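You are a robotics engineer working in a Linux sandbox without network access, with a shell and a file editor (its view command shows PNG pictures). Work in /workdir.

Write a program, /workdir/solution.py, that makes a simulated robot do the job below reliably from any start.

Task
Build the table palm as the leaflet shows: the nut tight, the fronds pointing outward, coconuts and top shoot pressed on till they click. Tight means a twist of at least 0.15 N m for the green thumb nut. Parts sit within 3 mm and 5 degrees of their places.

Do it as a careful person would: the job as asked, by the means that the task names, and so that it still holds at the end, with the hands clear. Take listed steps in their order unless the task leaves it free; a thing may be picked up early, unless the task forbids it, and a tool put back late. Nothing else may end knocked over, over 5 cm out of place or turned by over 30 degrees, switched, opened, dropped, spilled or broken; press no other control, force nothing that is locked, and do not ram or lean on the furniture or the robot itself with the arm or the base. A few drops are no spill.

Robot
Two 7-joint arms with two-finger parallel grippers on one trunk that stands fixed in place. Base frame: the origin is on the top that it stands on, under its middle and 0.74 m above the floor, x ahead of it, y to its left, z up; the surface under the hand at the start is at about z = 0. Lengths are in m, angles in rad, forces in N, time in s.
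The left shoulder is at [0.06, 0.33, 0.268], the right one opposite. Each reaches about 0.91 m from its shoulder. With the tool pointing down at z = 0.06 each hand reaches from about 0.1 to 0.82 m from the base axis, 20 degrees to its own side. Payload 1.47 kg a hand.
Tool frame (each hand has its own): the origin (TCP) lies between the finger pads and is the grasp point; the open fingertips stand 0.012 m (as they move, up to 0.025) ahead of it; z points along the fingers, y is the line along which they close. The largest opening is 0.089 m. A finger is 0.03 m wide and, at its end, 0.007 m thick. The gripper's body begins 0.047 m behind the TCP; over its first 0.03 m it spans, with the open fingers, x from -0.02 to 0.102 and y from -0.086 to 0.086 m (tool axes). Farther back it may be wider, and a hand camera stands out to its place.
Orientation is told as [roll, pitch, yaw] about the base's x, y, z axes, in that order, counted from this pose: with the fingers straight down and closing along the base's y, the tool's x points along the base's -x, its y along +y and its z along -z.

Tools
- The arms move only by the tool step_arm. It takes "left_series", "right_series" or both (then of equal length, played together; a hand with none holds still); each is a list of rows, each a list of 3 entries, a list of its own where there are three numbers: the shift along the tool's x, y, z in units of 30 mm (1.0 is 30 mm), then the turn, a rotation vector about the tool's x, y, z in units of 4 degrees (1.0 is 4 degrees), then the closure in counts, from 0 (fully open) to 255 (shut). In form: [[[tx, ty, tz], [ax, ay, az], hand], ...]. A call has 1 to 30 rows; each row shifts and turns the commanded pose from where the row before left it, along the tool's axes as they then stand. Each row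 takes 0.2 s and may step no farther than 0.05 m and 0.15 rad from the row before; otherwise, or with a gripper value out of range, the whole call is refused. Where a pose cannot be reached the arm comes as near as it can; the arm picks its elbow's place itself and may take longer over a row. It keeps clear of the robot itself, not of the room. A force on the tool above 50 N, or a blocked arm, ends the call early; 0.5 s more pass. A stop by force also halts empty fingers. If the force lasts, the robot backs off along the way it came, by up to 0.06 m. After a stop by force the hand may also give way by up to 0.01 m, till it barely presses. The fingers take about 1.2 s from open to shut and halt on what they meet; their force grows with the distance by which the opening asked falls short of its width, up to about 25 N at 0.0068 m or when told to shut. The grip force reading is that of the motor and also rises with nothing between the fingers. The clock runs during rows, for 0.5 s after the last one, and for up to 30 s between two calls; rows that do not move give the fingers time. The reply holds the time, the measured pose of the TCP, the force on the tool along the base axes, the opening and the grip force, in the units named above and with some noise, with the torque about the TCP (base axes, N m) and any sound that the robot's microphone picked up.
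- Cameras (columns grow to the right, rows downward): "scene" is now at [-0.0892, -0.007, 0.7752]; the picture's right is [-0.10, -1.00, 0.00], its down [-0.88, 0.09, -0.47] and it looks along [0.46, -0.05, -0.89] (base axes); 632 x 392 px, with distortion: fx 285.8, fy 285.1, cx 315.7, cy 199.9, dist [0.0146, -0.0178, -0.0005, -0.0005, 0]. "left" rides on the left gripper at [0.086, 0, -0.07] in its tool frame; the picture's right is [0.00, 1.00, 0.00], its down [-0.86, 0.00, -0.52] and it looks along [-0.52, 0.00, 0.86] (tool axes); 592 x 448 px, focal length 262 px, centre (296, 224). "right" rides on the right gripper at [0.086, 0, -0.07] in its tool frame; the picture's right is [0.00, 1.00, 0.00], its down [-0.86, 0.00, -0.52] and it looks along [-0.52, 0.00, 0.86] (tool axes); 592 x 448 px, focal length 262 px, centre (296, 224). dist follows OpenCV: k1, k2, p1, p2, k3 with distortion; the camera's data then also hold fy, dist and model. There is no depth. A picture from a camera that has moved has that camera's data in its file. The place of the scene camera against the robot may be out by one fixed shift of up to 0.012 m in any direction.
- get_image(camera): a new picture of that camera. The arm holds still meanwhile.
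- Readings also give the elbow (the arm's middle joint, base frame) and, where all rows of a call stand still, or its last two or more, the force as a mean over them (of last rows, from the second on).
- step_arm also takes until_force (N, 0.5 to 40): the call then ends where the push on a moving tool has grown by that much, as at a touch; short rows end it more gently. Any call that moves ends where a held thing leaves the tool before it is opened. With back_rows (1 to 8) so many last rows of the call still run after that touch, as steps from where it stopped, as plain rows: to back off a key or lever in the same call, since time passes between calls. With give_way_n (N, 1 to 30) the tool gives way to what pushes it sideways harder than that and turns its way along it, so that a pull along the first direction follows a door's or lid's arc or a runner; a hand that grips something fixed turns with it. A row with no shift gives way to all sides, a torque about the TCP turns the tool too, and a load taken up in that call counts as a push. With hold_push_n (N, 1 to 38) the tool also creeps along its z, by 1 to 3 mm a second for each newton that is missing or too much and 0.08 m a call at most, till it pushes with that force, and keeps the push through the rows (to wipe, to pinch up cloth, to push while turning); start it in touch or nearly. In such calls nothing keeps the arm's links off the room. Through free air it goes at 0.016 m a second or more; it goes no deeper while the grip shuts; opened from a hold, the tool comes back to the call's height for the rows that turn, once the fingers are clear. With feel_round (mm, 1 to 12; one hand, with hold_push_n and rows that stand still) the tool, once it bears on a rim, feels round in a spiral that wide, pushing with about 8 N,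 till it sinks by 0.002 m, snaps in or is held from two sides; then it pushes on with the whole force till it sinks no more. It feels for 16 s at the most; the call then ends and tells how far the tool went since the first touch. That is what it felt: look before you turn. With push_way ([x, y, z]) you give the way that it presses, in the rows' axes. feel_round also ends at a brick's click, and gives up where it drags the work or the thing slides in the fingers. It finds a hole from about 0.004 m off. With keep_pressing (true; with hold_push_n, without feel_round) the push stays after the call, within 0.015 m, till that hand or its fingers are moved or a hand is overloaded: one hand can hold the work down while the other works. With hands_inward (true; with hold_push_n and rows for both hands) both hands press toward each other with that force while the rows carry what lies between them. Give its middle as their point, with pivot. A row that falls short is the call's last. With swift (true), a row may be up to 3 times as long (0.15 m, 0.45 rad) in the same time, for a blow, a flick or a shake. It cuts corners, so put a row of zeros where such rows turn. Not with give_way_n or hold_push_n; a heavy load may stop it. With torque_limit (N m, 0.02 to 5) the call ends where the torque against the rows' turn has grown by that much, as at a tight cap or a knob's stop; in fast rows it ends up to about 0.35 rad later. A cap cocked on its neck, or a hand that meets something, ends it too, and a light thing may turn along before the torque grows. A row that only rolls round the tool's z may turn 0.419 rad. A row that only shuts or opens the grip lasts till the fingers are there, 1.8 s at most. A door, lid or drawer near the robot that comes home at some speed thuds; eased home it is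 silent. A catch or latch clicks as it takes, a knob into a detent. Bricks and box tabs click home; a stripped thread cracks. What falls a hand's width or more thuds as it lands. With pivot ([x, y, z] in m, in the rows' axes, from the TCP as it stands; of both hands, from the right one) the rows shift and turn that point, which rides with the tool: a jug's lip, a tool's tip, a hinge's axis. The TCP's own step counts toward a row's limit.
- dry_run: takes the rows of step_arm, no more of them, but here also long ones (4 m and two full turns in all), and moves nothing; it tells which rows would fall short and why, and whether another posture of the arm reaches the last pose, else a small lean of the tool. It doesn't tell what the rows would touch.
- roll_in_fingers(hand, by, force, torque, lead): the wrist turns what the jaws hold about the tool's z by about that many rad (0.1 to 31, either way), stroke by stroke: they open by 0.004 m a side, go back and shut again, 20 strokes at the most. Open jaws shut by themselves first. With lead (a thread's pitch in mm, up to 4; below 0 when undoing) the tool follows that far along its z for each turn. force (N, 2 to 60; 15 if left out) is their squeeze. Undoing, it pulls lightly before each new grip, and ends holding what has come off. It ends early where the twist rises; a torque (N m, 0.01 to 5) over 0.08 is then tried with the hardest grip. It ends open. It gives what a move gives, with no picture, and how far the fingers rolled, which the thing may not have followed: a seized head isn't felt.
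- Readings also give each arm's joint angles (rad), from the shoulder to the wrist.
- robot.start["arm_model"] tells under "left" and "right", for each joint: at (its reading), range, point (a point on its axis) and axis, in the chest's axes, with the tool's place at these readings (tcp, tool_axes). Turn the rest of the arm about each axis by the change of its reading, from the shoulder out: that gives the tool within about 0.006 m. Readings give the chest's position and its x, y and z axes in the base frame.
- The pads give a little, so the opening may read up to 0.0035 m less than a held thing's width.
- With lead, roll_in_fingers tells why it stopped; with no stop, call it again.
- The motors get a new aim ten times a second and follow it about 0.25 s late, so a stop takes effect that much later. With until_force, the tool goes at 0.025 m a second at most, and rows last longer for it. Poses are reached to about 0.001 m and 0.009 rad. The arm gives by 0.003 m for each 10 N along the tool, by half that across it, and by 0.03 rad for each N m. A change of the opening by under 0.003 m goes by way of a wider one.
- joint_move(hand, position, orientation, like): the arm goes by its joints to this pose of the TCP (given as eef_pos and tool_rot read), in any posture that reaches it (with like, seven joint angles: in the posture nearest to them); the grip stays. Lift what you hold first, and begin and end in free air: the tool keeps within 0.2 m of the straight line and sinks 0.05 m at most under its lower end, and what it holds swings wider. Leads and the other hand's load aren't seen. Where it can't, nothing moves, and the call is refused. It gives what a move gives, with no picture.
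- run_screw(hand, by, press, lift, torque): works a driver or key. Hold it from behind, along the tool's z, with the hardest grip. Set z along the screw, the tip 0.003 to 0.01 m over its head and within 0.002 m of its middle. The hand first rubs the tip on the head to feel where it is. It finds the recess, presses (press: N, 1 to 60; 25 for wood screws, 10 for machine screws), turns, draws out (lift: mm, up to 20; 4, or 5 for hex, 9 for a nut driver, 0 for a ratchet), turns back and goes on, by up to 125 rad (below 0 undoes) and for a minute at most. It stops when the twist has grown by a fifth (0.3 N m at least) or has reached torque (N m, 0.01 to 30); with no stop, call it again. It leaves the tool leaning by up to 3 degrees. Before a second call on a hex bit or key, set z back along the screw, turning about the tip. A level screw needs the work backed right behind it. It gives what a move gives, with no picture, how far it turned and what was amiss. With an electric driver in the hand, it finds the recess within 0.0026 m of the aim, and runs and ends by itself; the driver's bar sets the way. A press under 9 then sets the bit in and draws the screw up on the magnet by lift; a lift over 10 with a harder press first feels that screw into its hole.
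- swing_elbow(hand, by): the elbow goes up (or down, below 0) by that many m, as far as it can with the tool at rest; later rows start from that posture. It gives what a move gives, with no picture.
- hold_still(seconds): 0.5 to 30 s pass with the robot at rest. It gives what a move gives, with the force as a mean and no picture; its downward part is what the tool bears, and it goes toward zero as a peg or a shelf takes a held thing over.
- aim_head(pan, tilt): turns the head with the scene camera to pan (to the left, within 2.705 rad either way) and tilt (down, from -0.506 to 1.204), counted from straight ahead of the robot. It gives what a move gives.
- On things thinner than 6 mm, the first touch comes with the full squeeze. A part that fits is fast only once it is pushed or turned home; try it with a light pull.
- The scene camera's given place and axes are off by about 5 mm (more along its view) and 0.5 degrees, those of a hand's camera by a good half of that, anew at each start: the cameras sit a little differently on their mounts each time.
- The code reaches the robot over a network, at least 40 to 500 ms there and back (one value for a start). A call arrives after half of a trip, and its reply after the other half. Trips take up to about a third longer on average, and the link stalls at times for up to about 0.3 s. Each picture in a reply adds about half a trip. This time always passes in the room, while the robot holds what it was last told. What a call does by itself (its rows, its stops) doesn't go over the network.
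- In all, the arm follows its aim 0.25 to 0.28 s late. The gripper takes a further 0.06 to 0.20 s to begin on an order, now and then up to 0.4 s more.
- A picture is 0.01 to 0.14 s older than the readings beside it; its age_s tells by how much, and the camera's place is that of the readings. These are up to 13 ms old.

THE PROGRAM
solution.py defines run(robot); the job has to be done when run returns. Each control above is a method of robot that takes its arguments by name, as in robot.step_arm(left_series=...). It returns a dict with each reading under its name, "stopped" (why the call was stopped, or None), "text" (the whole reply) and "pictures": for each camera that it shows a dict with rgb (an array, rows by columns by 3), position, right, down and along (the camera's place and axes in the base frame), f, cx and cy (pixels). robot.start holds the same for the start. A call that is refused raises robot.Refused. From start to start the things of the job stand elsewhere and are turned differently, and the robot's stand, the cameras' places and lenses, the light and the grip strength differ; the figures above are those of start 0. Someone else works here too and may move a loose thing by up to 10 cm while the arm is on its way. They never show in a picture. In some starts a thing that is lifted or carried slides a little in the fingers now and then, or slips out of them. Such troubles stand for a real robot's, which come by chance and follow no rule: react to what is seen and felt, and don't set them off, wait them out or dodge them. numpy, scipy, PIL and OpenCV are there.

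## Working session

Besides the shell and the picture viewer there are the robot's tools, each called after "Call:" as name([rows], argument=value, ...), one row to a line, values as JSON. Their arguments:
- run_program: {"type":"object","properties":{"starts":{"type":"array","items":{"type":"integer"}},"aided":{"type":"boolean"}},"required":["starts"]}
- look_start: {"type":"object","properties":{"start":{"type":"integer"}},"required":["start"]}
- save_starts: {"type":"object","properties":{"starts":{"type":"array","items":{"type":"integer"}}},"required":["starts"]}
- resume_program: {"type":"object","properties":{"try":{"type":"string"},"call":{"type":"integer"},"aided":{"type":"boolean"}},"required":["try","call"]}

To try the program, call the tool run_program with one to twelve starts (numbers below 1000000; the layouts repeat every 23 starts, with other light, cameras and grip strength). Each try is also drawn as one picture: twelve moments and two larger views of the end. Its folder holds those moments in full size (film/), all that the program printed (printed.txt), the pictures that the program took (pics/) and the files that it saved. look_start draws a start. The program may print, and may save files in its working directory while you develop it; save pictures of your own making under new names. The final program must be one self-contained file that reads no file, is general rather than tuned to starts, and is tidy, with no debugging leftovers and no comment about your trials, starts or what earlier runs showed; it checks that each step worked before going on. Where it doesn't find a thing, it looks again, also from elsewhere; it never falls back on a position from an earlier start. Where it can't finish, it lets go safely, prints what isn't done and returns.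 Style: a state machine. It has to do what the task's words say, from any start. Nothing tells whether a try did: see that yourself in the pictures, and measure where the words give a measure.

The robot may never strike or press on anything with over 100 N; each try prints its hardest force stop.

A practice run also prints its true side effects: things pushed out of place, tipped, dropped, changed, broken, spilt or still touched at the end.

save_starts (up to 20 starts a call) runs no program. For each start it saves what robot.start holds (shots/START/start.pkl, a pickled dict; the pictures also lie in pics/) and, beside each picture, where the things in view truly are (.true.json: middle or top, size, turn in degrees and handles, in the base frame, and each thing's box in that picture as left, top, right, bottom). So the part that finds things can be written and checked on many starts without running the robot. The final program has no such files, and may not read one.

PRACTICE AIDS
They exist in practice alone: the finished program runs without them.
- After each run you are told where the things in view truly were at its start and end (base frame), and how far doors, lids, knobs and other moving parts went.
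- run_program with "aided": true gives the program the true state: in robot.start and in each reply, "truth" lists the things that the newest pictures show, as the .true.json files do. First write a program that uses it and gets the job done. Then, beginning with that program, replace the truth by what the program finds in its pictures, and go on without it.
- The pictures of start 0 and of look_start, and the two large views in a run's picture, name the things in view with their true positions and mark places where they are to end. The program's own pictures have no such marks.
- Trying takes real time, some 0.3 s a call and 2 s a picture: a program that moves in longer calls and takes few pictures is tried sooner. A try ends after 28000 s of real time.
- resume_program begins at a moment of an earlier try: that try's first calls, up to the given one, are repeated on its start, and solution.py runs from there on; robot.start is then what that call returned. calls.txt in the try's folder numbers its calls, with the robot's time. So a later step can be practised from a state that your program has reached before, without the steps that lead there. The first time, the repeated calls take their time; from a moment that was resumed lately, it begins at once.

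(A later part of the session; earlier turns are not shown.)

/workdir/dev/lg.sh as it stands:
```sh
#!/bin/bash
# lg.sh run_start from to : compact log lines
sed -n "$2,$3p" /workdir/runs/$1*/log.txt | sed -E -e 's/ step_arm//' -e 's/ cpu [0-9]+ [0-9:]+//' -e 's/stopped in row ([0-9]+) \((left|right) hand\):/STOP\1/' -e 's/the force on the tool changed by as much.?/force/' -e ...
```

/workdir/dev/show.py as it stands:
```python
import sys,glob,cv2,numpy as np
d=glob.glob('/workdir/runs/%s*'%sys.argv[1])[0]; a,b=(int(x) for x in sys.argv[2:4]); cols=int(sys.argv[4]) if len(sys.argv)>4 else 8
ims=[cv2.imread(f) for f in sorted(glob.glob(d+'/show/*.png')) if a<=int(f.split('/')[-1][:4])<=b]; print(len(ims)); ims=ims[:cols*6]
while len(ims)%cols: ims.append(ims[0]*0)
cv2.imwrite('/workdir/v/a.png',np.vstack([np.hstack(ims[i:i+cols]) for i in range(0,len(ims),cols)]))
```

View /workdir/runs/022_start133/film.png

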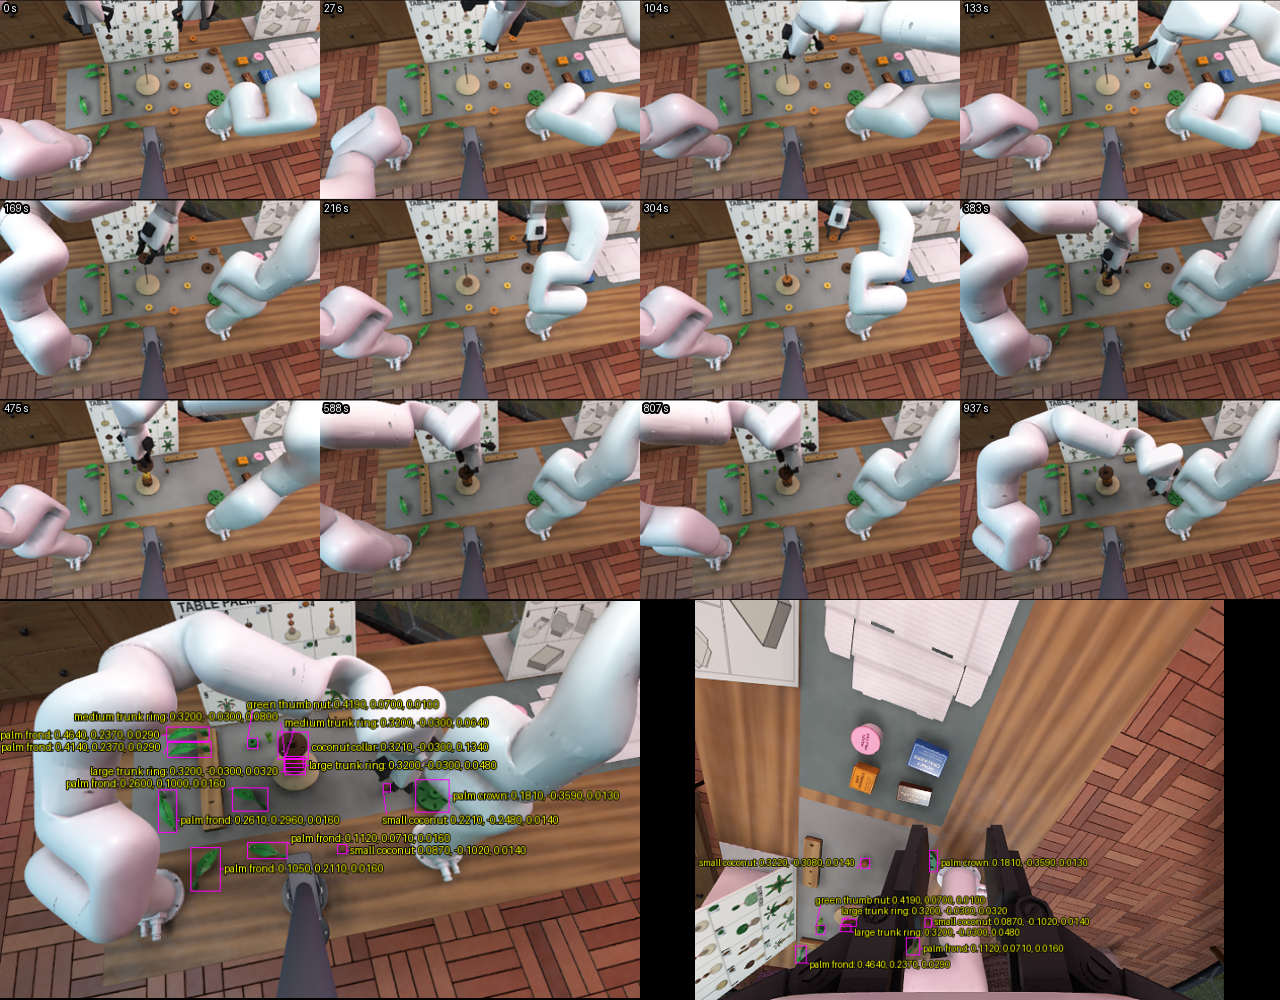

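```bash
cd /workdir/dev; grep -nE '^(== (locate|take|check|enter|bring)|step|palm|sighting|in hand|target|locate|hover| +refit|entered)' ../runs/022_start133/log.txt | awk -F: '$1>300 && $1<412' | cut -c1-150; cat src/f_parts.py; python3 show.py 022_start133 270 336 6
```

```text
301:  refit [ 0.1  0.  -0.   0.  -0.   0.1]
307:in hand 0.58/0.53/0.00 [0.5 0.1 2.  0.  0.1 0. ]
310:step mount:r 0.6 a-31/6 open 49 at [320. -30. 104.] tool [ 45. -31.   0.] out None
311:== bring small ring  call 262 cpu 51 15:13:19
313:in hand 0.90/0.77/0.58 [-0.2 -0.3  2.6  0.3  0.1 -0.5]
314:target 0.68/0.65 [ 0.3 -0.7 -0. ]
317:== enter small ring  call 267 cpu 51 15:13:27
321:entered at peck 0 [0. 0.]
330:== check small ring  call 273 cpu 51 15:13:42
331:sighting small ring 0.51 [-0.4 -1.2 -1.   0.3  0.1 -0.4]
333:== locate collar  call 274 cpu 52 15:13:43
336:locate 0.80 survey 0.85
338:== take collar  call 280 cpu 52 15:13:50
339:step take:r 0.4 a-12/7 > mount:r 0.0 a-12/7 open 36 at [ 362. -372.   -0.] tool [-15. -12.  -0.] out [-0.   -0.    0.04]
342:hover 0.81
343:  refit [-0.   0.  -0.  -0.  -0.  -0.1]
349:in hand 0.76/0.72/0.00 [ 0.8 -0.   1.7  0.   0.7 -0.4]
352:step mount:r 0.0 a-12/7 open 36 at [320. -30. 120.] tool [ 45. -12.  -0.] out None
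353:== bring collar  call 290 cpu 52 15:14:01
355:in hand 0.68/0.69/0.76 [-0.1 -0.  -0.  -0.   0.   0. ]
356:target 0.63/0.59 [ 0.3 -0.3 -0. ]
359:== enter collar  call 295 cpu 53 15:14:09
363:entered at peck 0 [0. 0.]
372:== check collar  call 301 cpu 53 15:14:26
373:sighting collar 0.68 [-1.  -0.4 -1.9  0.6 -0.4  0.7]
375:== locate_palm collar  call 302 cpu 53 15:14:27
380:palm 0.63 [-0.4  0.1 -0.   0.  -0.   1.6]
382:== locate coconut  call 312 cpu 54 15:14:41
388:locate 0.57 survey 0.67
390:== take coconut  call 322 cpu 55 15:14:54
391:step take:l 0.4 a0/0 > mount:l 0.4 a0/0 open 34 at [ 377. -147.    0.] tool [-60.  -0.  -0.] out [-0.   -0.    0.04]
394:hover 0.54
395:  refit [-0.  -0.2 -0.  -0.  -0.  -0.4]
401:in hand 0.40/0.36/0.00 [-0.4 -0.  -1.4  0.1 -0.4 -0.1]
404:step mount:l 1.6 a0/0 open 34 at [320. -56. 121.] tool [-73.   0.  -0.] out None
405:== bring coconut  call 332 cpu 55 15:15:05
407:in hand 0.36/0.34/0.40 [-0.1 -0.   0.3  0.1  0.  -0.1]
408:target 0.66/0.65 [-0.1  0.1 -0. ]
411:== enter coconut  call 337 cpu 55 15:15:11

# ---------------------------------------------------------------- the parts (sizes in mm, z up as built in)

UPRIGHT, UPSIDE_DOWN, ON_SIDE, IN_RACK = (0, 0, -1), (0, 0, 1), (1, 0, 0), (0.02, 0, -1)
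SOCKETS, SLOTS = circle(26 * MM, 8 * MM, 3), circle(30.8 * MM, 14 * MM, 6)


def turned(*profile, corners=24):
    return lathe(*profile, corners=corners) * MM


def hole(radius, z, centre=(0, 0)):
    return circle(radius * MM, z * MM, 16, centre)


def sixfold(points):
    return [carry(turn(z=k * 60 * DEG), np.array(points) * MM) for k in range(6)]


def ring_shape(name, half_width, dot_radius, colour):
    corner = half_width / np.cos(15 * DEG)
    body = carry(turn(z=15 * DEG), turned((corner, 7.2), (corner, 15.6), corners=12))
    foot = turned((half_width - 4.5, 0), (half_width - 4.5, 7.2))
    dots = carry(turn(z=15 * DEG), circle(dot_radius, 15.9, 12) * MM)
    return Shape(name, [body, foot], colour, [hole(4.3, 15.7)], dots, 30 * DEG, [UPRIGHT, UPSIDE_DOWN, ON_SIDE])


def frond_shape():
    tab, block = grid((-5.7, 5.7), (-1.7, 1.7), (0, 12.2)), grid((-7.9, 7.9), (-2.8, 2.8), (12.2, 33.2))
    stalk = np.vstack([grid((x,), (-1.5, 1.5), (z - 1.5, z + 1.5)) for x, z in ((7.9, 32.4), (18, 39.2))])
    cuts = [np.array([(x, 0, z + 1.3), (x, width, z - droop), (x, -width, z - droop)]) for x, z, width, droop in (
        (18, 39.4, 1.5, 1), (34, 44.8, 12.3, 2.8), (53, 46.5, 15.7, 4.6), (72, 41.5, 12.8, 3.7), (89, 31.5, 5.1, 2.1),
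        (101.5, 21.3, 1, 0))]
    solids = [tab, block, stalk] + [np.vstack(pair) for pair in zip(cuts, cuts[1:])]
    beads = np.array([(33.8, 0, 48.1), (53.2, 0, 49.5), (72.6, 0, 44.4), (89.6, 0, 34.6)])
    rests = [(0.2, 0, -0.98), IN_RACK, (-0.09, 0.37, 0.93), (-0.09, -0.37, 0.93), (0.1, 0.91, -0.39),
             (0.1, -0.91, -0.39)]
    return Shape("frond", [solid * MM for solid in solids], (-0.75, -0.56), [], beads * MM, 360 * DEG, rests)


RINGS = [ring_shape("large ring", 25.1, 21.5, (0.34, -0.24)),
         ring_shape("medium ring", 21.1, 17.5, (0.47, -0.58)),
         ring_shape("small ring", 17.4, 13.5, (0.2, -0.67))]
BASE = Shape("base", [turned((62.3, 0), (62.3, 12), corners=36), turned((60, 12), (25, 23)),
                      turned((4, 23), (4, 186), (3.2, 187), corners=12)], (0.08, -0.22), rests=[UPRIGHT])
COLLAR = Shape("collar", [turned((34.8, 0), (34.8, 8), corners=36), turned((10.8, 8), (10.8, 30))], (0.28, -0.2),
               [hole(4.5, 30)] + [hole(4.0, 8, socket[:2]) for socket in SOCKETS],
               period=120 * DEG, rests=[UPRIGHT, UPSIDE_DOWN, (0.675, 0, 0.737)])
CROWN = Shape("crown", [turned((42.4, 0), (42.4, 14), corners=36), turned((14, 14), (14, 26))], (-0.75, -0.56),
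              [hole(4.5, 26)] + sixfold(grid((23.4, 38.2), (-3.5, 3.5), (14,))[[0, 1, 3, 2]]),
              period=60 * DEG, rests=[UPRIGHT, UPSIDE_DOWN, (0.39, 0, 0.92)])
NUT = Shape("nut", [turned((8.6, 0), (8.6, 6.5)), turned((12.6, 6.5), (12.6, 19), (11.6, 20))], (-0.68, -0.51),
            [hole(4.4, 20)], rests=[UPRIGHT, UPSIDE_DOWN, ON_SIDE])
COCONUT = Shape("coconut", [turned((2.9, 0), (2.9, 6.5), corners=12),
                            turned((4.5, 6.5), (10, 10.9), (10.2, 20.5), (6.3, 25), (1, 28.2))], (0.3, -0.33),
                rests=[UPRIGHT, (0.84, 0, -0.54), ON_SIDE, (0.75, 0, 0.66)])
SHOOT = Shape("top shoot", [turned((3.5, 0), (3.5, 6.5), corners=12), turned((6.8, 6.5), (6.8, 22), (3, 25))]
              + sixfold([(0, 0, 22), (4.9, 0, 30), (7.7, 0, 30), (6.4, 2.4, 30), (6.4, -2.4, 30), (10.8, 0, 44.6)]),
              (-0.4, -0.98), period=60 * DEG, rests=[UPRIGHT, (0.86, 0.5, -0.07)])
FROND = frond_shape()
KIT = {BASE: 1, RINGS[0]: 2, RINGS[1]: 2, RINGS[2]: 2, COLLAR: 1, COCONUT: 3, CROWN: 1, NUT: 1, FROND: 6, SHOOT: 1}
ROD_TOP = 0.187
17
```

View /workdir/v/a.png

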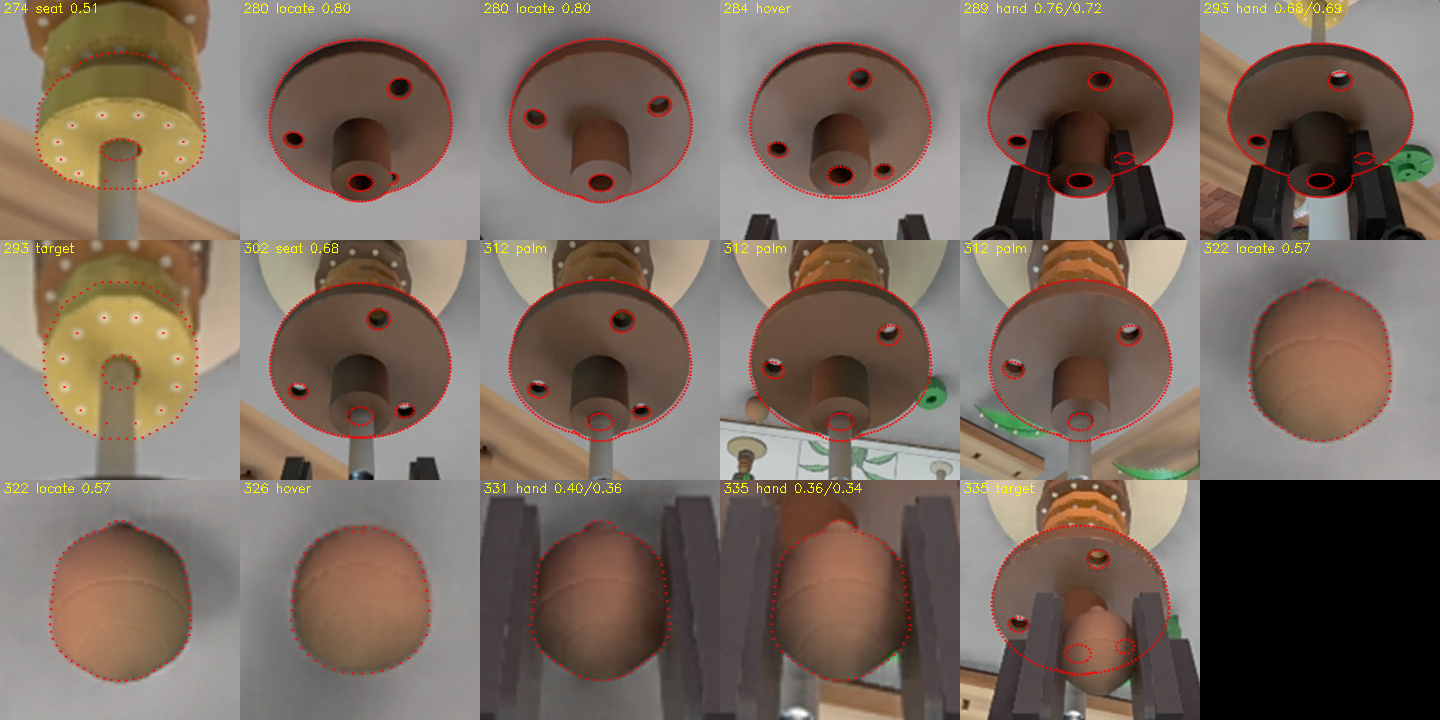

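```bash
cd /workdir/dev; cat src/e_fit.py src/i_find.py
```

```text
# ---------------------------------------------------------------- fitting shapes to pictures

@dataclass(eq=False)
class Shape:
    """A thing made of convex solids, with the rims of its holes (marks) and its white dots (spots).

    It looks the same after a turn of `period` about its z (0: after any); `rests` are the sides it can lie on."""
    name: str
    solids: list
    hue: tuple = (0, 0)
    marks: list = field(default_factory=list)
    spots: np.ndarray = field(default_factory=lambda: np.zeros((0, 3)))
    period: float = 0.0
    rests: list = field(default_factory=list)

    @cached_property
    def corners(self):
        return np.vstack(self.solids)

    @cached_property
    def middle(self):
        return (self.corners.min(0) + self.corners.max(0)) / 2

    @cached_property
    def radius(self):
        return norm(self.corners - self.middle).max()

    @cached_property
    def faces(self):
        return [np.unique(ConvexHull(solid).equations.round(7), axis=0) for solid in self.solids]

    def resting(self, down):
        """The pose in which it lies on the table with `down` downward and its middle over the origin."""
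        pose = frame(axes=Rotation.align_vectors([(0, 0, -1)], [down])[0].as_matrix())
        return shift(*-carry(pose, self.middle)[:2], -carry(pose, self.corners)[:, 2].min()) @ pose

    @cached_property
    def lies(self):
        """For each of its rests, the poses that look different, a few degrees apart."""
        poses = []
        for down in self.rests:
            period = self.period if abs(down[2]) == 1 and not any(down[:2]) else 360 * DEG
            step = min(0.0032 / self.radius + 3 * DEG, 20 * DEG)
            yaws = np.linspace(0, period, int(period / step) + 1, endpoint=False)
            poses.append([turn(z=yaw) @ self.resting(down) for yaw in yaws])
        return poses

    def likeness(self, hues):
        """How much each of these hues is like the thing's own, from 0 to 1."""
        own = np.array(self.hue, np.float32)
        strength = norm(own)
        along, across = hues @ own / strength, hues @ np.float32([own[1], -own[0]]) / strength
        askew = across / (0.07 + 0.22 * np.maximum(along, 0.5 * strength))
        return np.exp(-0.5 * askew ** 2) * np.interp((along + 0.08) / strength, [0.35, 0.65, 2.0, 3.0], [0, 1, 1, 0])

    def hides(self, points, eye):
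        """Which points (in the shape's frame) the shape itself hides from the eye."""
        hidden = np.zeros(len(points), bool)
        for faces in self.faces:
            closing = (points - eye) @ faces[:, :3].T
            share = -(faces[:, :3] @ eye + faces[:, 3] + 0.3 * MM) / np.where(closing == 0, 1e-12, closing)
            enter = np.where(closing <= 0, share, -np.inf).max(1)
            leave = np.where(closing > 0, share, np.inf).min(1)
            hidden |= (enter < leave) & (enter < 1) & (leave > 0)
        return hidden

    def outline(self, view, pose, spacing=1.5, marks=True):
        """Points along the silhouette and the visible marks, with their outward normals in the picture."""
        loops = [solid[cv2.convexHull(view.project(carry(pose, solid)).astype(np.float32), returnPoints=False)[:, 0]]
                 for solid in self.solids]
        outer = sum(map(len, loops))
        loops += self.marks if marks else []
        starts, ends = np.vstack(loops), np.vstack([np.roll(loop, -1, 0) for loop in loops])
        sides = view.project(carry(pose, ends)) - view.project(carry(pose, starts))
        lengths = np.minimum(norm(sides), 600)
        travelled = np.arange(spacing / 2, lengths.sum() - 1e-6, spacing)
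        side = np.searchsorted(np.cumsum(lengths), travelled)
        share = 1 - (np.cumsum(lengths)[side] - travelled) / lengths[side]
        points = starts[side] + (ends - starts)[side] * share[:, None]
        normals = unit(sides[side] @ [[0, -1], [1, 0]])
        is_outer = side < outer
        keep = np.ones(len(points), bool)
        if len(self.solids) > 1 and len(points):
            covered = np.zeros(view.rgb.shape[:2], np.uint8)
            for solid in self.solids:
                view.paint(covered, carry(pose, solid), 255)
            keep = ~is_outer | (sample(covered, view.project(carry(pose, points)) + 1.6 * normals) < 150)
        if not is_outer.all():
            keep[~is_outer] = ~self.hides(points[~is_outer], carry(inverse(pose), view.eye))
        return points[keep], normals[keep], is_outer[keep]

    def seen_spots(self, view, pose):
        if not len(self.spots):
            return self.spots
        spots = self.spots[~self.hides(self.spots, carry(inverse(pose), view.eye))]
        return spots[view.shows(view.project(carry(pose, spots)))]


def shifted(view, pixels, reach):
    """Flat indices of these pixels under every shift of up to `reach`."""
    width, height = view.size
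    columns, rows = np.rint(pixels).astype(int).T[..., None] + np.arange(-reach, reach + 1)
    return np.clip(rows, 0, height - 1)[:, :, None] * width + np.clip(columns, 0, width - 1)[:, None, :]


def edge_evidence(view, likeness, pixels, normals, reach):
    """For each shift of an outline by up to `reach` pixels: how well it lies on edges with the right colour inside."""
    direction = np.rint(heading(normals) / (np.pi / 8)).astype(int) % 8
    edges = view.edges.ravel()[shifted(view, pixels, reach) + direction[:, None, None] * view.size.prod()]
    inside = 255 if likeness is None else likeness.ravel()[shifted(view, pixels - 1.2 * normals, reach)]
    return (edges.astype(np.uint16) * inside).sum(0, dtype=np.int32) / 255 ** 2 / max(len(pixels), 1)


def evidence(shape, pose, view, reach, count=90):
    """How well the picture bears a pose out (0 to about 1), for each shift by up to `reach` pixels."""
    size = shape.radius * view.focal / max(view.local(carry(pose, shape.middle))[2], 0.03)
    points, normals, outer = shape.outline(view, pose, max(1.5, 6 * size / count))
    pixels = view.project(carry(pose, points))
    if not (outer & view.shows(pixels)).sum() > 0.25 * outer.sum():
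        return np.zeros((2 * reach + 1,) * 2)
    outer, inner = outer & view.shows(pixels), ~outer & view.shows(pixels)
    total = edge_evidence(view, view.likeness(shape), pixels[outer], normals[outer], reach)
    if inner.sum() > 3:
        total *= 0.85 + 0.4 * edge_evidence(view, None, pixels[inner], normals[inner], reach)
    spots = shape.seen_spots(view, pose)
    if len(spots):
        brightness = view.sparkle.ravel()[shifted(view, view.project(carry(pose, spots)), reach)]
        total *= 0.9 + 0.4 * np.clip(brightness / 5, 0, 1).mean(0)
    return total


def nearest_edges(view, pixels, normals, reach):
    """How far along each normal the likeliest edge lies, and how strong it is."""
    steps = np.arange(-reach - 0.75, reach + 0.76, 0.25)
    profiles = sample(view.colour, pixels[:, None] + normals[:, None] * steps[:, None])
    slopes, steps = norm(profiles[:, 4:] - profiles[:, :-4]), steps[2:-2]
    peaks = (slopes[:, 1:-1] >= slopes[:, 2:]) & (slopes[:, 1:-1] >= slopes[:, :-2])
    merit = peaks * np.sqrt(slopes[:, 1:-1]) * np.exp(-0.5 * (steps[1:-1] / reach) ** 2)
    best = merit.argmax(1) + 1
    before, here, after = (slopes[np.arange(len(pixels)), best + k] for k in (-1, 0, 1))
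    offsets = steps[best] + 0.25 * np.clip((after - before) / (2 * (2 * here - before - after) + 1e-6), -1, 1)
    return offsets, here * (merit.max(1) > 0)


def matches(shape, pose, view, reach, free=None):
    """Points of the shape, the pixels that they belong at, the directions in which these hold, and weights."""
    free = view.free if free is None else free
    points, normals, _ = shape.outline(view, pose)
    found = [(np.zeros((0, 3)), np.zeros((0, 2)), np.zeros((0, 2)), np.zeros(0))]
    if len(points):
        pixels = view.project(carry(pose, points))
        offsets, strength = nearest_edges(view, pixels, normals, reach)
        pixels = pixels + normals * offsets[:, None]
        found.append((points, pixels, normals, np.clip((strength - 2) / 10, 0, 1) * (sample(free, pixels) > 0)))
    spots = shape.seen_spots(view, pose)
    if len(spots) and len(view.white_spots):
        distances = norm(view.project(carry(pose, spots))[:, None] - view.white_spots)
        pixels, weights = view.white_spots[distances.argmin(1)], 3.0 * (distances.min(1) < reach + 0.5)
        found += [(spots, pixels, np.tile(axis, (len(spots), 1)), weights) for axis in np.eye(2)]
    return [np.concatenate(column) for column in zip(*found)]


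def misfit(view, pose, match):
    points, pixels, normals, weights = match
    return np.sum((view.project(carry(pose, points)) - pixels) * normals, axis=1) * weights


def solve(residuals, start, spread, scale):
    """Robust least squares for changes whose likely sizes are `spread`, going on from `start`."""
    values = np.array(start, float)
    for _ in range(3):
        errors = residuals(values)
        slopes = np.column_stack([(residuals(values + step) - errors) / 1e-5 for step in 1e-5 * np.eye(len(values))])
        slopes = slopes * spread
        weighted = slopes.T / (1 + (errors / scale) ** 2) / (4 * scale) ** 2
        normal = weighted @ slopes + np.eye(len(values))
        values -= spread * np.linalg.solve(normal, weighted @ errors + values / spread)
    return values


def refine(shape, pose, views, spread, reaches=(5, 3, 2, 1.5), pivot=None, axes=np.eye(3)):
    """The pose near the given one that fits the pictures best; `spread` is its leeway (shift, turn) along `axes`."""
    pivot = shift(*(shape.middle if pivot is None else pivot))
    start, back = pose @ pivot, inverse(pivot)
    change, spread = np.zeros(6), np.asarray(spread, float)

    def changed(values):
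        return nudged(start, np.r_[axes @ values[:3], axes @ values[3:]]) @ back

    for reach in reaches:
        found = [matches(shape, changed(change), view, reach) for view in views]

        def residuals(values):
            trial = changed(values)
            return np.concatenate([misfit(view, trial, match) for view, match in zip(views, found)])

        change = solve(residuals, change, spread, reach / 5)
    return changed(change)

# ---------------------------------------------------------------- finding the parts

LIKELY, SURE = 0.25, 0.58
LYING = np.array([0.004, 0.004, 0.0012, 0.012, 0.012, 0.15])
ON_TABLE = np.array([0.003, 0.003, 1e-6, 1e-6, 1e-6, 0.1])
PROPPED = np.array([0.005, 0.005, 0.004, 0.2, 0.2, 0.15])


def leeway(shape):
    return PROPPED if shape is FROND else LYING


def merit(shape, pose, views):
    """How well the better of these pictures bear a pose out; the others may have something in the way."""
    maps = [evidence(shape, pose, view.coarse(pose[:3, 3]), 4) for view in views]
    scores = sorted((scores[3:6, 3:6].max() - 0.7 * np.quantile(scores, 0.3) for scores in maps), reverse=True)
    return float(np.mean(scores[:max(2, (2 * len(scores) + 2) // 3)]))


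def best_shift(shape, pose, view, radius):
    """The pose shifted level, by up to about `radius`, to where a picture bears it out best; and how well."""
    middle = carry(pose, shape.middle)
    view = view.coarse(middle)
    reach = int(np.clip(radius * view.focal / norm(view.eye - middle), 3, 40))
    scores = evidence(shape, pose, view, reach, 60)
    offset = np.array(np.unravel_index(scores.argmax(), scores.shape)[::-1]) - reach
    return scores.max(), shift(*view.on_level(view.project(middle) + offset, middle[2]) - middle) @ pose


def search(shape, place, views, radius, rests=slice(None), level=0.0):
    """The merit and pose of the best fit that lies within `radius` of a place. The first picture guides the search."""
    guesses, ground = [], shift(*place[:2], level)
    for lies in shape.lies[rests]:
        guesses += sorted((best_shift(shape, ground @ lie, views[0], radius) for lie in lies), key=first)[-2:]
    least = max(0.28, 0.8 * max(map(first, guesses), default=0))
    coarse = [view.coarse(ground[:3, 3]) for view in views]
    poses = [refine(shape, pose, coarse, leeway(shape), (3, 2, 1.5))
             for score, pose in sorted(guesses, key=first)[-5:] if score > least]
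    return max([(merit(shape, pose, views), pose) for pose in poses], key=first, default=(0.0, None))


def sighted_near(part, views):
    """The merit and pose of a part near where it is thought to be, on the table or not."""
    pose = refine(part.shape, part.pose, views, PROPPED)
    lying = search(part.shape, part.middle, views, 0.015)
    return max(lying, (merit(part.shape, pose, views) - 0.05, pose), key=first)


def likely_places(shape, scans):
    """Places where the scans saw something low of the shape's colour, the clearest first."""
    seen = np.zeros(MAP_CELLS, np.float32)
    for scan in scans:
        low = (scan.points[:, 2] > scan.level + 0.007) & (scan.points[:, 2] < 0.06)
        own = np.zeros(MAP_CELLS, np.float32)
        np.maximum.at(own, cells(scan.points[low]), shape.likeness(hue(scan.colours[low])))
        seen += own
    width = 0.009 if shape in (FROND, BASE) else max(0.4 * shape.radius, 0.006)
    seen = np.sqrt(seen)
    if shape is BASE:
        distance = np.hypot(*np.mgrid[-18:19, -18:19]) * CELL
        rim, inside = np.abs(distance - 0.062) < 0.006, distance < 0.046
        seen = cv2.filter2D(seen, -1, rim / rim.sum() - inside / inside.sum())
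    seen = cv2.GaussianBlur(seen, (0, 0), 1 if shape is BASE else width / CELL)
    peaks = np.argwhere((seen == widened(seen, 2 * width)) & (seen > 0.16))
    return [MAP_CORNER + (peak + 0.5) * CELL for peak in sorted(peaks, key=lambda peak: -seen[tuple(peak)])]


def clearest_views(views, place, radius, relief, count=5):
    """The pictures that show all of a place, near and with nothing in the way."""
    target = np.r_[place[:2], 0.015]
    views = [view for view in views if view.local(target)[2] > 0.05
             and view.shows(view.project(circle(radius, 0.015, 8, place))).all()]
    if not views:
        return []
    eyes = np.array([view.eye for view in views])
    costs = norm(eyes - target) + 0.1 * angle_between(eyes - target, (0, 0, 1))
    costs += 1.0 * ~relief.open_sight(eyes, target + (0, 0, 0.02), radius)
    chosen = []
    while len(chosen) < count and costs.min() < 1.0:
        best = costs.argmin()
        chosen.append(views[best])
        costs += 0.1 * (norm(eyes - eyes[best]) < 0.1)
        costs[best] = np.inf
    return chosen


def overlap(one, other):
    """Whether two parts would take up the same room."""
    if norm(one.middle[:2] - other.middle[:2]) > one.shape.radius + other.shape.radius:
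        return False
    masks = one.footprint, other.footprint
    return (masks[0] & masks[1]).sum() > 0.4 * min(mask.sum() for mask in masks)


def hemmed_in(part, relief):
    """How much of the table round a part is covered: what looks like a part on or in another thing is none."""
    own = np.uint8(part.footprint)
    round_it = widened(own, 0.02) > widened(own, 0.008)
    return np.mean(np.maximum(relief.heights, relief.columns)[round_it] > 0.009)


def find_parts(scans, wanted, known, relief):
    """Parts in these scans besides the known ones: as many of each shape as `wanted`, and two runners-up."""
    views, fits, found = [view for scan in scans for view in scan.views], [], []
    for rests in (slice(1), slice(1, None)):
        for shape in wanted:
            for place in likely_places(shape, scans)[:12 if shape is BASE else 200]:
                sure = [part for part in found if part.score > SURE]
                if sum(part.shape is shape for part in sure) == wanted[shape] and rests.start:
                    break
                if any(norm(part.middle[:2] - place) < part.shape.radius and part.footprint[cells(place)]
                       for part in known + sure):
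                    continue
                clearest = clearest_views(views, place, min(shape.radius, 0.065), relief)
                radius = {BASE: 0.012, FROND: 0.026}.get(shape, 0.01 + 0.55 * shape.radius)
                score, pose = search(shape, place, clearest, radius, rests) if clearest else (0, None)
                if score > LIKELY:
                    fits.append(Part(shape, grounded(shape, pose), score=score))
                    fits[-1].score -= 0.3 * max(hemmed_in(fits[-1], relief) - 0.15, 0)
                    found = best_of(fits, wanted, known)
    find_parts.fits = fits  #D
    return found + best_of(fits, dict.fromkeys(wanted, 2), known + found)


def grounded(shape, pose):
    """The pose, set on the table if it is nearly there."""
    lowest = carry(pose, shape.corners)[:, 2].min()
    return shift(z=-lowest) @ pose if lowest < 2 * MM else pose


def best_of(fits, wanted, known):
    """The best fits that leave each other room, no more of a shape than wanted."""
    chosen = []
    for part in sorted(fits, key=lambda fit: -fit.score):
        lacking = wanted.get(part.shape, 0) - sum(other.shape is part.shape for other in chosen)
        if lacking > 0 and not any(overlap(part, other) for other in known + chosen):
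            chosen.append(part)
    return chosen


def settled(shape, pose, views):
    """The pose as the full pictures give it. A part that lies as it would on the bare table is laid exactly so."""
    pose = refine(shape, pose, views, np.maximum(leeway(shape), [0, 0, 0.003, 0.05, 0.05, 0]), (3, 2, 1.5))
    if (shape is not FROND and abs(pose[2, 2]) > np.cos(6 * DEG)
            and abs(carry(pose, shape.corners)[:, 2].min()) < 3.5 * MM):
        lie = shape.resting(UPRIGHT if pose[2, 2] > 0 else UPSIDE_DOWN)
        pose = shift(*carry(pose, shape.middle)[:2]) @ turn(z=heading(pose[:, 0]) - heading(lie[:, 0])) @ lie
        pose = refine(shape, pose, views, ON_TABLE, (2, 1.5))
    return pose
```

```bash
cd /workdir/dev; for s in 123 116 137 134; do echo "=== $s"; awk '/^== enter coconut/{p=1} /^== check/{p=0} p' ../runs/022_start$s/log.txt | sed -E -e 's/ step_arm//' -e 's/ cpu [0-9]+ [0-9:]+//' -e 's/stopped in row ([0-9]+) \((left|right) hand\):/STOP\1/' -e 's/the force on the tool changed by as much.?/force/' -e "s/'until_force'/uf/" -e 's/, / /g' -e 's/  +/ /g' -e 's/M\[[^]]*\]//' | grep -E 'uf|over seat|entered|sunk' | awk '/sunk/{printf " -> %s %s %s %s\n",$2,$3,$4,$5; next} /uf/{printf "%s",$0; next} {print}' | cut -c1-170 | head -24; done; grep -E '^step mount' ../runs/022_start{123,116,137,134,133}/log.txt | grep ' 121\.' | cut -c17-140
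```

```text
=== 123
over seat [ 0.5 0.6 10.4 -4.7 -4.2 1.2]
 #356 556.1 {uf: 4} r n10 [0.2573 -0.1016 0.1554] F[-0.8 -0.2 1.6]  g0.0200/28 STOP10 the force on the tool changed by as mu ['heard: snap'] -> [ 0.6 1. -0.9
entered at peck 0 [0. 0.]
over seat [ 0.3 -0.1 10.8 -2.1 -2.4 -0.6]
 #386 604.6 {uf: 4} l n11 [0.2572 -0.0582 0.1541] F[0.5 -0.2 -0.3]  g0.0199/28 STOP11 the force on the tool changed by as muc ['heard: snap'] -> [ 0.3 -0.8 -0.4
entered at peck 0 [0. 0.]
over seat [ 0.7 0.6 11.1 4.9 -1.5 -6.7]
 #416 650.9 {uf: 4} l n11 [0.2989 -0.0794 0.1558] F[0.6 0.7 2.2]  g0.0202/28 STOP10 the force on the tool changed by as muc ['heard: snap'] -> [-0.2 0.2 -0.3 4.9
entered at peck 0 [0. 0.]
=== 116
over seat [ 0.5 0.6 10.2 -3.5 3.5 0.9]
 #327 581.9 {uf: 4} l n10 [0.3378 0.0033 0.1543] F[-0.2 -0.7 0.5]  g0.0201/28 STOP10 the force on the tool changed by as muc ['heard: snap'] -> [ 0.9 -0. -0.6
entered at peck 0 [0. 0.]
over seat [ 0.9 -0.2 9.2 -1.9 4.6 -1.9]
 #353 621.8 {uf: 4} l n10 [0.3263 0.0458 0.1542] F[0.6 -0.2 1.3]  g0.0204/28 STOP10 the force on the tool changed by as muc ['heard: snap'] -> [ 1. -0.2 -0.6
entered at peck 0 [0. 0.]
over seat [-0. -0.3 10.9 -4.5 -1.3 2.6]
 #383 675.6 {uf: 4} r n11 [0.2949 0.0135 0.1583] F[0.0 -0.5 0.7]  g0.0204/28 STOP11 the force on the tool changed by as mu ['heard: snap'] -> [ 0.7 0. -1.3
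entered at peck 0 [0. 0.]
=== 137
over seat [-0.8 0.2 10.4 -3.5 2. 8.3]
 #338 588.9 {uf: 4} l n10 [0.3412 -0.043 0.1549] F[-1.0 0.5 1.7]  g0.0202/28 STOP10 the force on the tool changed by as muc ['heard: snap'] -> [-0.5 -0.3 -0.3 -2.5
entered at peck 0 [0. 0.]
over seat [ 0.1 0. 10.2 -5. -0. -0.5]
 #366 634.4 {uf: 4} l n10 [0.3201 -0.0046 0.154] F[-0.6 -0.2 0.6]  g0.0203/28 STOP10 the force on the tool changed by as muc ['heard: snap'] -> [ 0.9 0.2 -1.
entered at peck 0 [0. 0.]
over seat [ 1. -0. 10.3 -0.4 -1.4 3.3]
 #392 676.9 {uf: 4} l n10 [0.2976 -0.0434 0.1549] F[0.1 0.5 0.0]  g0.0202/28 STOP10 the force on the tool changed by as muc ['heard: snap'] -> [ 1. -0.3 -0.4
entered at peck 0 [0. 0.]
=== 134
over seat [-0.2 0.1 11.1 -6.2 1.1 -1. ]
 #325 555.6 {uf: 4} l n11 [0.3328 0.4925 0.1548] F[-0.6 0.5 1.6]  g0.0197/23 STOP11 the force on the tool changed by as muc ['heard: snap'] -> [ 0.7 0.1 -0.6
entered at peck 0 [0. 0.]
over seat [ 0.2 -0.6 10.5 -1.4 -1.4 -1.6]
 #351 599.8 {uf: 4} l n10 [0.3334 0.4473 0.1542] F[0.3 0.1 0.7]  g0.0204/22 STOP10 the force on the tool changed by as muc ['heard: snap'] -> [ 0. 0.3 -0.4
entered at peck 0 [0. 0.]
over seat [ 0.1 0.6 10.5 -6. 0.4 -0.5]
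 #378 648.1 {uf: 4} l n11 [0.2904 0.4679 0.1565] F[-0.5 0.1 0.5]  g0.0204/23 STOP11 the force on the tool changed by as muc ['heard: snap'] -> [ 0. 0.6 -0.2
entered at peck 0 [0. 0.]
t123/log.txt:step mount:r 0.4 a0/0 open 34 at [ 257. -102.  121.] tool [60. -0.  0.] out None
t123/log.txt:step mount:l 0.7 a0/0 open 34 at [256. -57. 121.] tool [-60.   0.   0.] out None
t123/log.txt:step mount:l 0.5 a-10/0 open 34 at [296. -80. 121.] tool [  0. -10.   0.] out None
t116/log.txt:step mount:l 0.5 a0/0 open 34 at [337.   2. 121.] tool [-45.   0.  -0.] out None
t116/log.txt:step mount:l 0.6 a0/0 open 34 at [326.  46. 121.] tool [-105.   -0.   -0.] out None
t116/log.txt:step mount:r 1.1 a-20/7 open 34 at [294.  14. 121.] tool [ 15. -20.   0.] out None
t137/log.txt:step mount:l 0.5 a0/0 open 34 at [342. -43. 121.] tool [-30.   0.   0.] out None
t137/log.txt:step mount:l 0.6 a0/0 open 34 at [320.  -4. 121.] tool [-90.   0.  -0.] out None
t137/log.txt:step mount:l 0.6 a0/0 open 34 at [297. -44. 121.] tool [30.  0.  0.] out None
t134/log.txt:step mount:l 0.4 a0/0 open 34 at [332. 492. 121.] tool [61. -0.  0.] out None
t134/log.txt:step mount:l 1.6 a0/0 open 34 at [333. 447. 121.] tool [-44.   0.  -0.] out None
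t134/log.txt:step mount:l 1.5 a-10/7 open 34 at [293. 469. 121.] tool [ 31. -10.   0.] out None
t133/log.txt:step mount:l 1.6 a0/0 open 34 at [320. -56. 121.] tool [-73.   0.  -0.] out None
t133/log.txt:step mount:l 2.4 a0/0 open 34 at [297. -18. 121.] tool [-28.   0.  -0.] out None
t133/log.txt:step mount:l 1.5 a0/0 open 34 at [321. -56. 121.] tool [-76.  -0.  -0.] out None
t133/log.txt:step mount:l 2.0 a0/0 open 34 at [299. -16. 121.] tool [-31.  -0.  -0.] out None
```

```bash
cd /workdir/dev; grep -nE '^(== (locate|take|check|enter|bring|put)|step|palm|sighting|in hand|target|locate|over|entered)' ../runs/022_start133/log.txt | awk -F: '$1>411' | cut -c1-120 | sed 's/ cpu.*//'; ./lg.sh 022_start133 500 530 150;  ./lg.sh 022_start133 620 640 150; python3 show.py 022_start133 336 660 6; cat src/d_hand.py
```

```text
412:over seat [ 0.5  0.3 10.9 -4.8 -1.4  1. ]
503:step mount:l 2.4 a0/0 open 34 at [297. -18. 121.] tool [-28.   0.  -0.] out None
504:== bring coconut  call 390
506:in hand 0.37/0.37/0.40 [ 0.   0.1  0.5  0.1  0.5 -0.1]
507:target 0.53/0.54 [ 1.1  1.  -0. ]
510:== enter coconut  call 395
511:over seat [ 0.4 -0.  10.7  2.7  0.8 -3.4]
576:step put down:l 1.2 a0/0 open 34 at [ 322. -308.    0.] tool [-60.  -0.   0.] out None
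577:== put_down coconut  call 435
579:in hand 0.57/0.59/0.40 [-0.  -0.   0.2  0.1 -0.4 -0.1]
587:== locate_palm coconut  call 444
592:palm 0.56 [ 1.4  0.9 -0.   0.   0.  -2.1]
594:== locate coconut  call 454
597:locate 0.60 survey 0.62
599:== take coconut  call 460
600:step take:l 0.6 a0/0 > mount:l 0.4 a0/0 open 34 at [463. -72.   0.] tool [-148.   -0.    0.] out [ 0.   -0.    0.04]
610:in hand 0.46/0.51/0.00 [-0.4  0.  -1.2 -0.1 -0.5  0.1]
613:step mount:l 1.5 a0/0 open 34 at [321. -56. 121.] tool [-76.  -0.  -0.] out None
614:== bring coconut  call 470
616:in hand 0.33/0.35/0.46 [-0.1  0.1 -0.1 -0.1  0.4  0.1]
617:target 0.53/0.53 [-0.5 -0.7 -0. ]
620:== enter coconut  call 475
621:over seat [ 0.3 -0.6 11.2  6.6 -5.5  2.3]
700:step mount:l 2.0 a0/0 open 34 at [299. -16. 121.] tool [-31.  -0.  -0.] out None
701:== bring coconut  call 522
703:in hand 0.34/0.35/0.46 [ 0.  -0.1  0.3 -0.   1.2  0. ]
704:target 0.53/0.53 [-0.3 -0.5 -0. ]
707:== enter coconut  call 527
708:over seat [-0.6  0.4 10.8 -5.3  0.8  6.9]
777:step put down:l 3.6 a0/0 open 34 at [ 222. -248.    0.] tool [-70.   0.   0.] out None
778:== put_down coconut  call 569
780:in hand 0.56/0.58/0.46 [-0.  -0.1 -0.1 -0.  -0.7  0.1]
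788:== locate_palm coconut  call 578
793:== locate_palm coconut  call 585
798:== locate_palm coconut  call 592
803:== locate_palm coconut  call 599
808:== locate_palm coconut  call 606
813:== locate_palm coconut  call 613
818:== locate_palm coconut  call 620
823:== locate_palm coconut  call 627
828:== locate_palm coconut  call 634
== recover coconut call 389
 #390 628.2 l n2 [0.3156 -0.0568 0.192] F[1.2 -4.5 -1.5] M[-0.06 -0.03 -0.06] g0.0200/27 
== proceed coconut call 390
step mount:l 2.4 a0/0 open 34 at [297. -18. 121.] tool [-28. 0. -0.] out None
== bring coconut call 390
 #392 631.3 l n12 [0.2979 -0.0164 0.1917] F[-0.3 -1.0 -0.6] M[-0.02 -0.01 -0.01] g0.0200/27 
in hand 0.37/0.37/0.40 [ 0. 0.1 0.5 0.1 0.5 -0.1]
target 0.53/0.54 [ 1.1 1. -0. ]
 #394 633.5 {uf: 5} l n7 [0.2961 -0.0176 0.1696] F[-0.5 0.5 0.4] M[0.0 0.02 -0.02] g0.0200/27 
 #395 634.7 {uf: 5} l n3 [0.2973 -0.0184 0.1653] F[-0.1 0.9 0.1] M[0.0 0.0 -0.02] g0.0200/27 
== enter coconut call 395
over seat [ 0.4 -0. 10.7 2.7 0.8 -3.4]
 #396 636.7 {uf: 4} l n11 [0.2979 -0.0195 0.1604] F[-1.1 0.2 1.5] M[0.0 0.0 -0.02] g0.0200/26 STOP7 force
 sunk [ 1. -1.1 5.8 2.7 0.8 -3.4]
 #397 638.5 {uf: 9} l n7 [0.2971 -0.0186 0.1603] F[-0.3 -0.6 1.2] M[-0.01 0.0 0.02] g0.0200/27 STOP6 force
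 sunk [ 0.4 -0.4 5.7 -2.4 -4.4 -2.4]
 #398 639.9 l n4 [0.2988 -0.0197 0.1639] F[-0.4 0.7 -0.1] M[0.01 0.0 0.01] g0.0200/27 
 #399 641.7 {uf: 4} l n10 [0.2992 -0.02 0.1602] F[0.3 -0.5 1.2] M[0.02 -0.02 -0.01] g0.0200/27 STOP6 force
 sunk [ 2.1 -1.7 5.6 0.6 5.3 -2.3]
 #400 643.1 l n4 [0.2947 -0.0169 0.1637] F[0.7 -0.3 0.0] M[0.02 0.0 -0.01] g0.0200/28 
 #401 644.9 {uf: 4} l n10 [0.2948 -0.0174 0.1601] F[0.0 0.6 1.4] M[-0.01 -0.01 0.05] g0.0200/27 STOP6 force
 sunk [-2. 0.8 5.5 -1.4 -2.6 5.6]
 #402 646.3 l n4 [0.2981 -0.0167 0.1642] F[-0.1 0.2 0.0] M[-0.02 -0.04 -0.03] g0.0200/27 
 #403 648.2 {uf: 4} l n10 [0.2987 -0.0171 0.1603] F[0.3 0.0 2.2] M[0.02 0.01 -0.02] g0.0200/26 STOP7 force
 sunk [ 1.6 1.2 5.7 0.6 5.3 -3.3]
 #404 649.6 l n4 [0.296 -0.0187 0.1631] F[-0.8 -0.4 -0.6] M[0.02 -0.02 -0.03] g0.0200/27 
 #405 651.4 {uf: 4} l n9 [0.2969 -0.0195 0.1604] F[-0.7 -0.1 1.9] M[0.01 0.01 -0.01] g0.0200/27 STOP6 force
 sunk [ 0.1 -1.3 5.8 -1.4 -2.6 5.6]
 #406 652.8 l n4 [0.2959 -0.0171 0.163] F[-0.2 -0.3 -0.5] M[0.02 0.03 0.0] g0.0200/27 
 #407 654.6 {uf: 4} l n9 [0.2968 -0.0169 0.1603] F[0.3 0.2 1.4] M[0.0 0.02 0.01] g0.0200/27 STOP6 force
 sunk [ 0.1 1.7 5.7 9.7 -5.2 -2.4]
== enter coconut call 475
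over seat [ 0.3 -0.6 11.2 6.6 -5.5 2.3]
 #476 763.8 {uf: 4} l n11 [0.3207 -0.0572 0.1617] F[0.4 -0.4 -0.6] M[-0.02 -0.01 -0.03] g0.0204/27 STOP6 force
 sunk [-0.1 -0.5 6.3 6.6 -5.5 2.3]
 #477 765.6 {uf: 9} l n8 [0.3209 -0.0565 0.1611] F[0.0 0.2 1.0] M[-0.02 0.01 0.0] g0.0204/27 STOP6 force
 sunk [ 0.2 0. 5.7 2.3 -8.7 1.3]
 #478 767.0 l n4 [0.3215 -0.0585 0.1647] F[-0.4 -0.2 0.5] M[-0.01 0.01 0.0] g0.0204/27 
 #479 768.7 {uf: 4} l n10 [0.3217 -0.0591 0.1614] F[-1.1 -0.2 1.4] M[0.02 0.0 0.01] g0.0204/27 STOP6 force
 sunk [ 0.4 -2.5 6. 5. 8.5 2.4]
 #480 770.2 l n4 [0.3206 -0.055 0.1657] F[-0.4 -2.2 1.4] M[-0.03 -0.03 0.0] g0.0204/27 
 #481 771.6 {uf: 4} l n10 [0.321 -0.0547 0.1619] F[0.0 0.6 -0.6] M[0.03 0.0 0.03] g0.0204/27 STOP4 force
 sunk [-0. 1.6 6.5 -3.2 0.2 -6.7]
 #482 773.0 l n4 [0.3224 -0.0569 0.164] F[-0.6 0.6 0.2] M[-0.01 -0.02 0.01] g0.0204/27 
 #483 774.6 {uf: 4} l n9 [0.3226 -0.0571 0.1614] F[0.4 0.0 1.3] M[0.03 0.04 0.01] g0.0204/27 STOP5 force
 sunk [ 1.5 -0.8 6. -4.4 0.9 2.3]
 #484 776.0 l n4 [0.3188 -0.0573 0.1649] F[0.3 0.4 0.0] M[-0.02 0.03 -0.02] g0.0204/27 
 #485 777.8 {uf: 4} l n10 [0.32 -0.0577 0.1615] F[-0.3 -0.4 2.0] M[-0.01 0.0 0.01] g0.0204/27 STOP6 force
 sunk [-1. -1.1 6.1 3.4 -1.2 2.3]
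 #486 779.2 l n4 [0.3213 -0.054 0.1648] F[-0.2 0.4 -0.6] M[-0.02 -0.01 -0.02] g0.0204/27 
 #487 780.9 {uf: 4} l n10 [0.3218 -0.0555 0.1616] F[0.1 0.0 0.4] M[-0.01 0.0 0.02] g0.0204/27 STOP6 force
 sunk [ 0.8 1.1 6.2 3.4 -1.2 2.3]
15

# ---------------------------------------------------------------- the hand's own shape

@lru_cache(maxsize=500)
def hand_solids(gap):
    """Corners of convex pieces that make up the hand, in the tool's frame."""
    tip, half = fingertip(gap), gap / 2
    solids = []
    for side in (1, -1):
        finger = np.vstack([grid((-.016, .016), (half + .0016, half + .007), (tip - .0013, tip - .038)),
                            grid((-.0145, .0145), (half,), (tip, tip - .036)),
                            grid((-.008, .008), (half + .012,), (tip - .015, tip - .04))])
        link = np.vstack([grid((-.012, .012), (half + .004, half + .017), (tip - .038,)),
                          grid((-.015, .015), (max(half - .006, 0), half + .038), (tip - .064,)),
                          grid((-.019, .019), (0, .055 + .7 * half), (-.068,)),
                          grid((-.022, .022), (0, .052), (-.1,))])
        solids += [finger * (1, side, 1), link * (1, side, 1)]
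    body = np.vstack([grid((-.021, .029), (-.049, .049), (-.045,)), grid((-.028, .033), (-.05, .05), (-.09,)),
                      grid((-.036, .036), (-.053, .053), (-.17,))])
    back = grid((-.054, -.03), (-.017, .017), (-.08, -.117))
    camera, bracket = (np.array([(x, y, z) for x, z in profile for y in (-width, width)]) for width, profile in (
        (.022, ((.112, -.086), (.097, -.062), (.068, -.077), (.085, -.101))),
        (.012, ((.085, -.099), (.076, -.083), (.033, -.106), (.033, -.123)))))
    wrist = lathe((.045, -.17), (.045, -.3), corners=8)
    return solids + [body, back, camera, bracket, wrist]


def finger_shape(gap):
    """The two pads and the plates that bear them, as the hand's camera sees them."""
    tip, half = fingertip(gap), gap / 2
    rounding = circle(2.5 * MM, 0, 12)[:, :2]
    pad = [(x + dx, y, tip + z + dz) for x, y, z in grid((-.012, .012), (half, half + .002), (-.0025, -.032))
           for dx, dz in rounding]
    plate = grid((-.0159, .0159), (half + .0016, half + .0069), (tip - .0013, tip - .036))
    return Shape("fingers", [np.array(solid) * (1, side, 1) for solid in (pad, plate) for side in (1, -1)])


def calibrate(arm, views):
    """Finds how the camera really sits on the hand, from pictures of the open fingers."""
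    fingers, tip = finger_shape(np.mean([view.gap for view in views])), fingertip(OPEN)
    placed, best = np.eye(4), -1.0
    for depth in np.arange(-20, 21, 2.5) * MM:
        trial = shift(*(LENS[:3, 2] * depth))
        evidence = []
        for view in views:
            points, normals, _ = fingers.outline(view, view.tool @ trial)
            pixels = view.project(carry(view.tool @ trial, points))
            dark = np.uint8(255 * np.clip((110 - view.colour.max(2)) / 40, 0, 1))
            ends = points[:, 2] > tip - np.where(points[:, 0] > 0, 0.012, 0.03)
            evidence.append(edge_evidence(view, dark, pixels[ends], normals[ends], 36))
        evidence = np.mean(evidence, 0)
        if evidence.max() > best:
            best, offset = evidence.max(), np.unravel_index(evidence.argmax(), evidence.shape)[::-1]
            distance = views[0].local(carry(views[0].tool @ trial, (0, 0, tip - 0.008)))[2]
            placed = shift(*(LENS[:3, :2] @ (np.array(offset) - 36) * distance / views[0].focal)) @ trial
    start, change = placed @ shift(z=tip), np.zeros(6)
    for reach in (4, 3, 2, 1.5):
        found = []
        for view in views:
            match = matches(fingers, view.tool @ nudged(start, change) @ shift(z=-tip), view, reach,
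                            np.ones_like(view.rgb[..., 0]))
            match[3] *= match[0][:, 2] > tip - np.where(match[0][:, 0] > 0, 0.012, 0.03)
            found.append(match)

        def residuals(values):
            trial = nudged(start, values) @ shift(z=-tip)
            return np.concatenate([misfit(view, view.tool @ trial, match) for view, match in zip(views, found)])

        change = solve(residuals, change, np.array([.005] * 3 + [.002, .002, .002]), reach / 5)
    arm.mount = inverse(LENS) @ inverse(nudged(start, change) @ shift(z=-tip)) @ LENS
    return best
```

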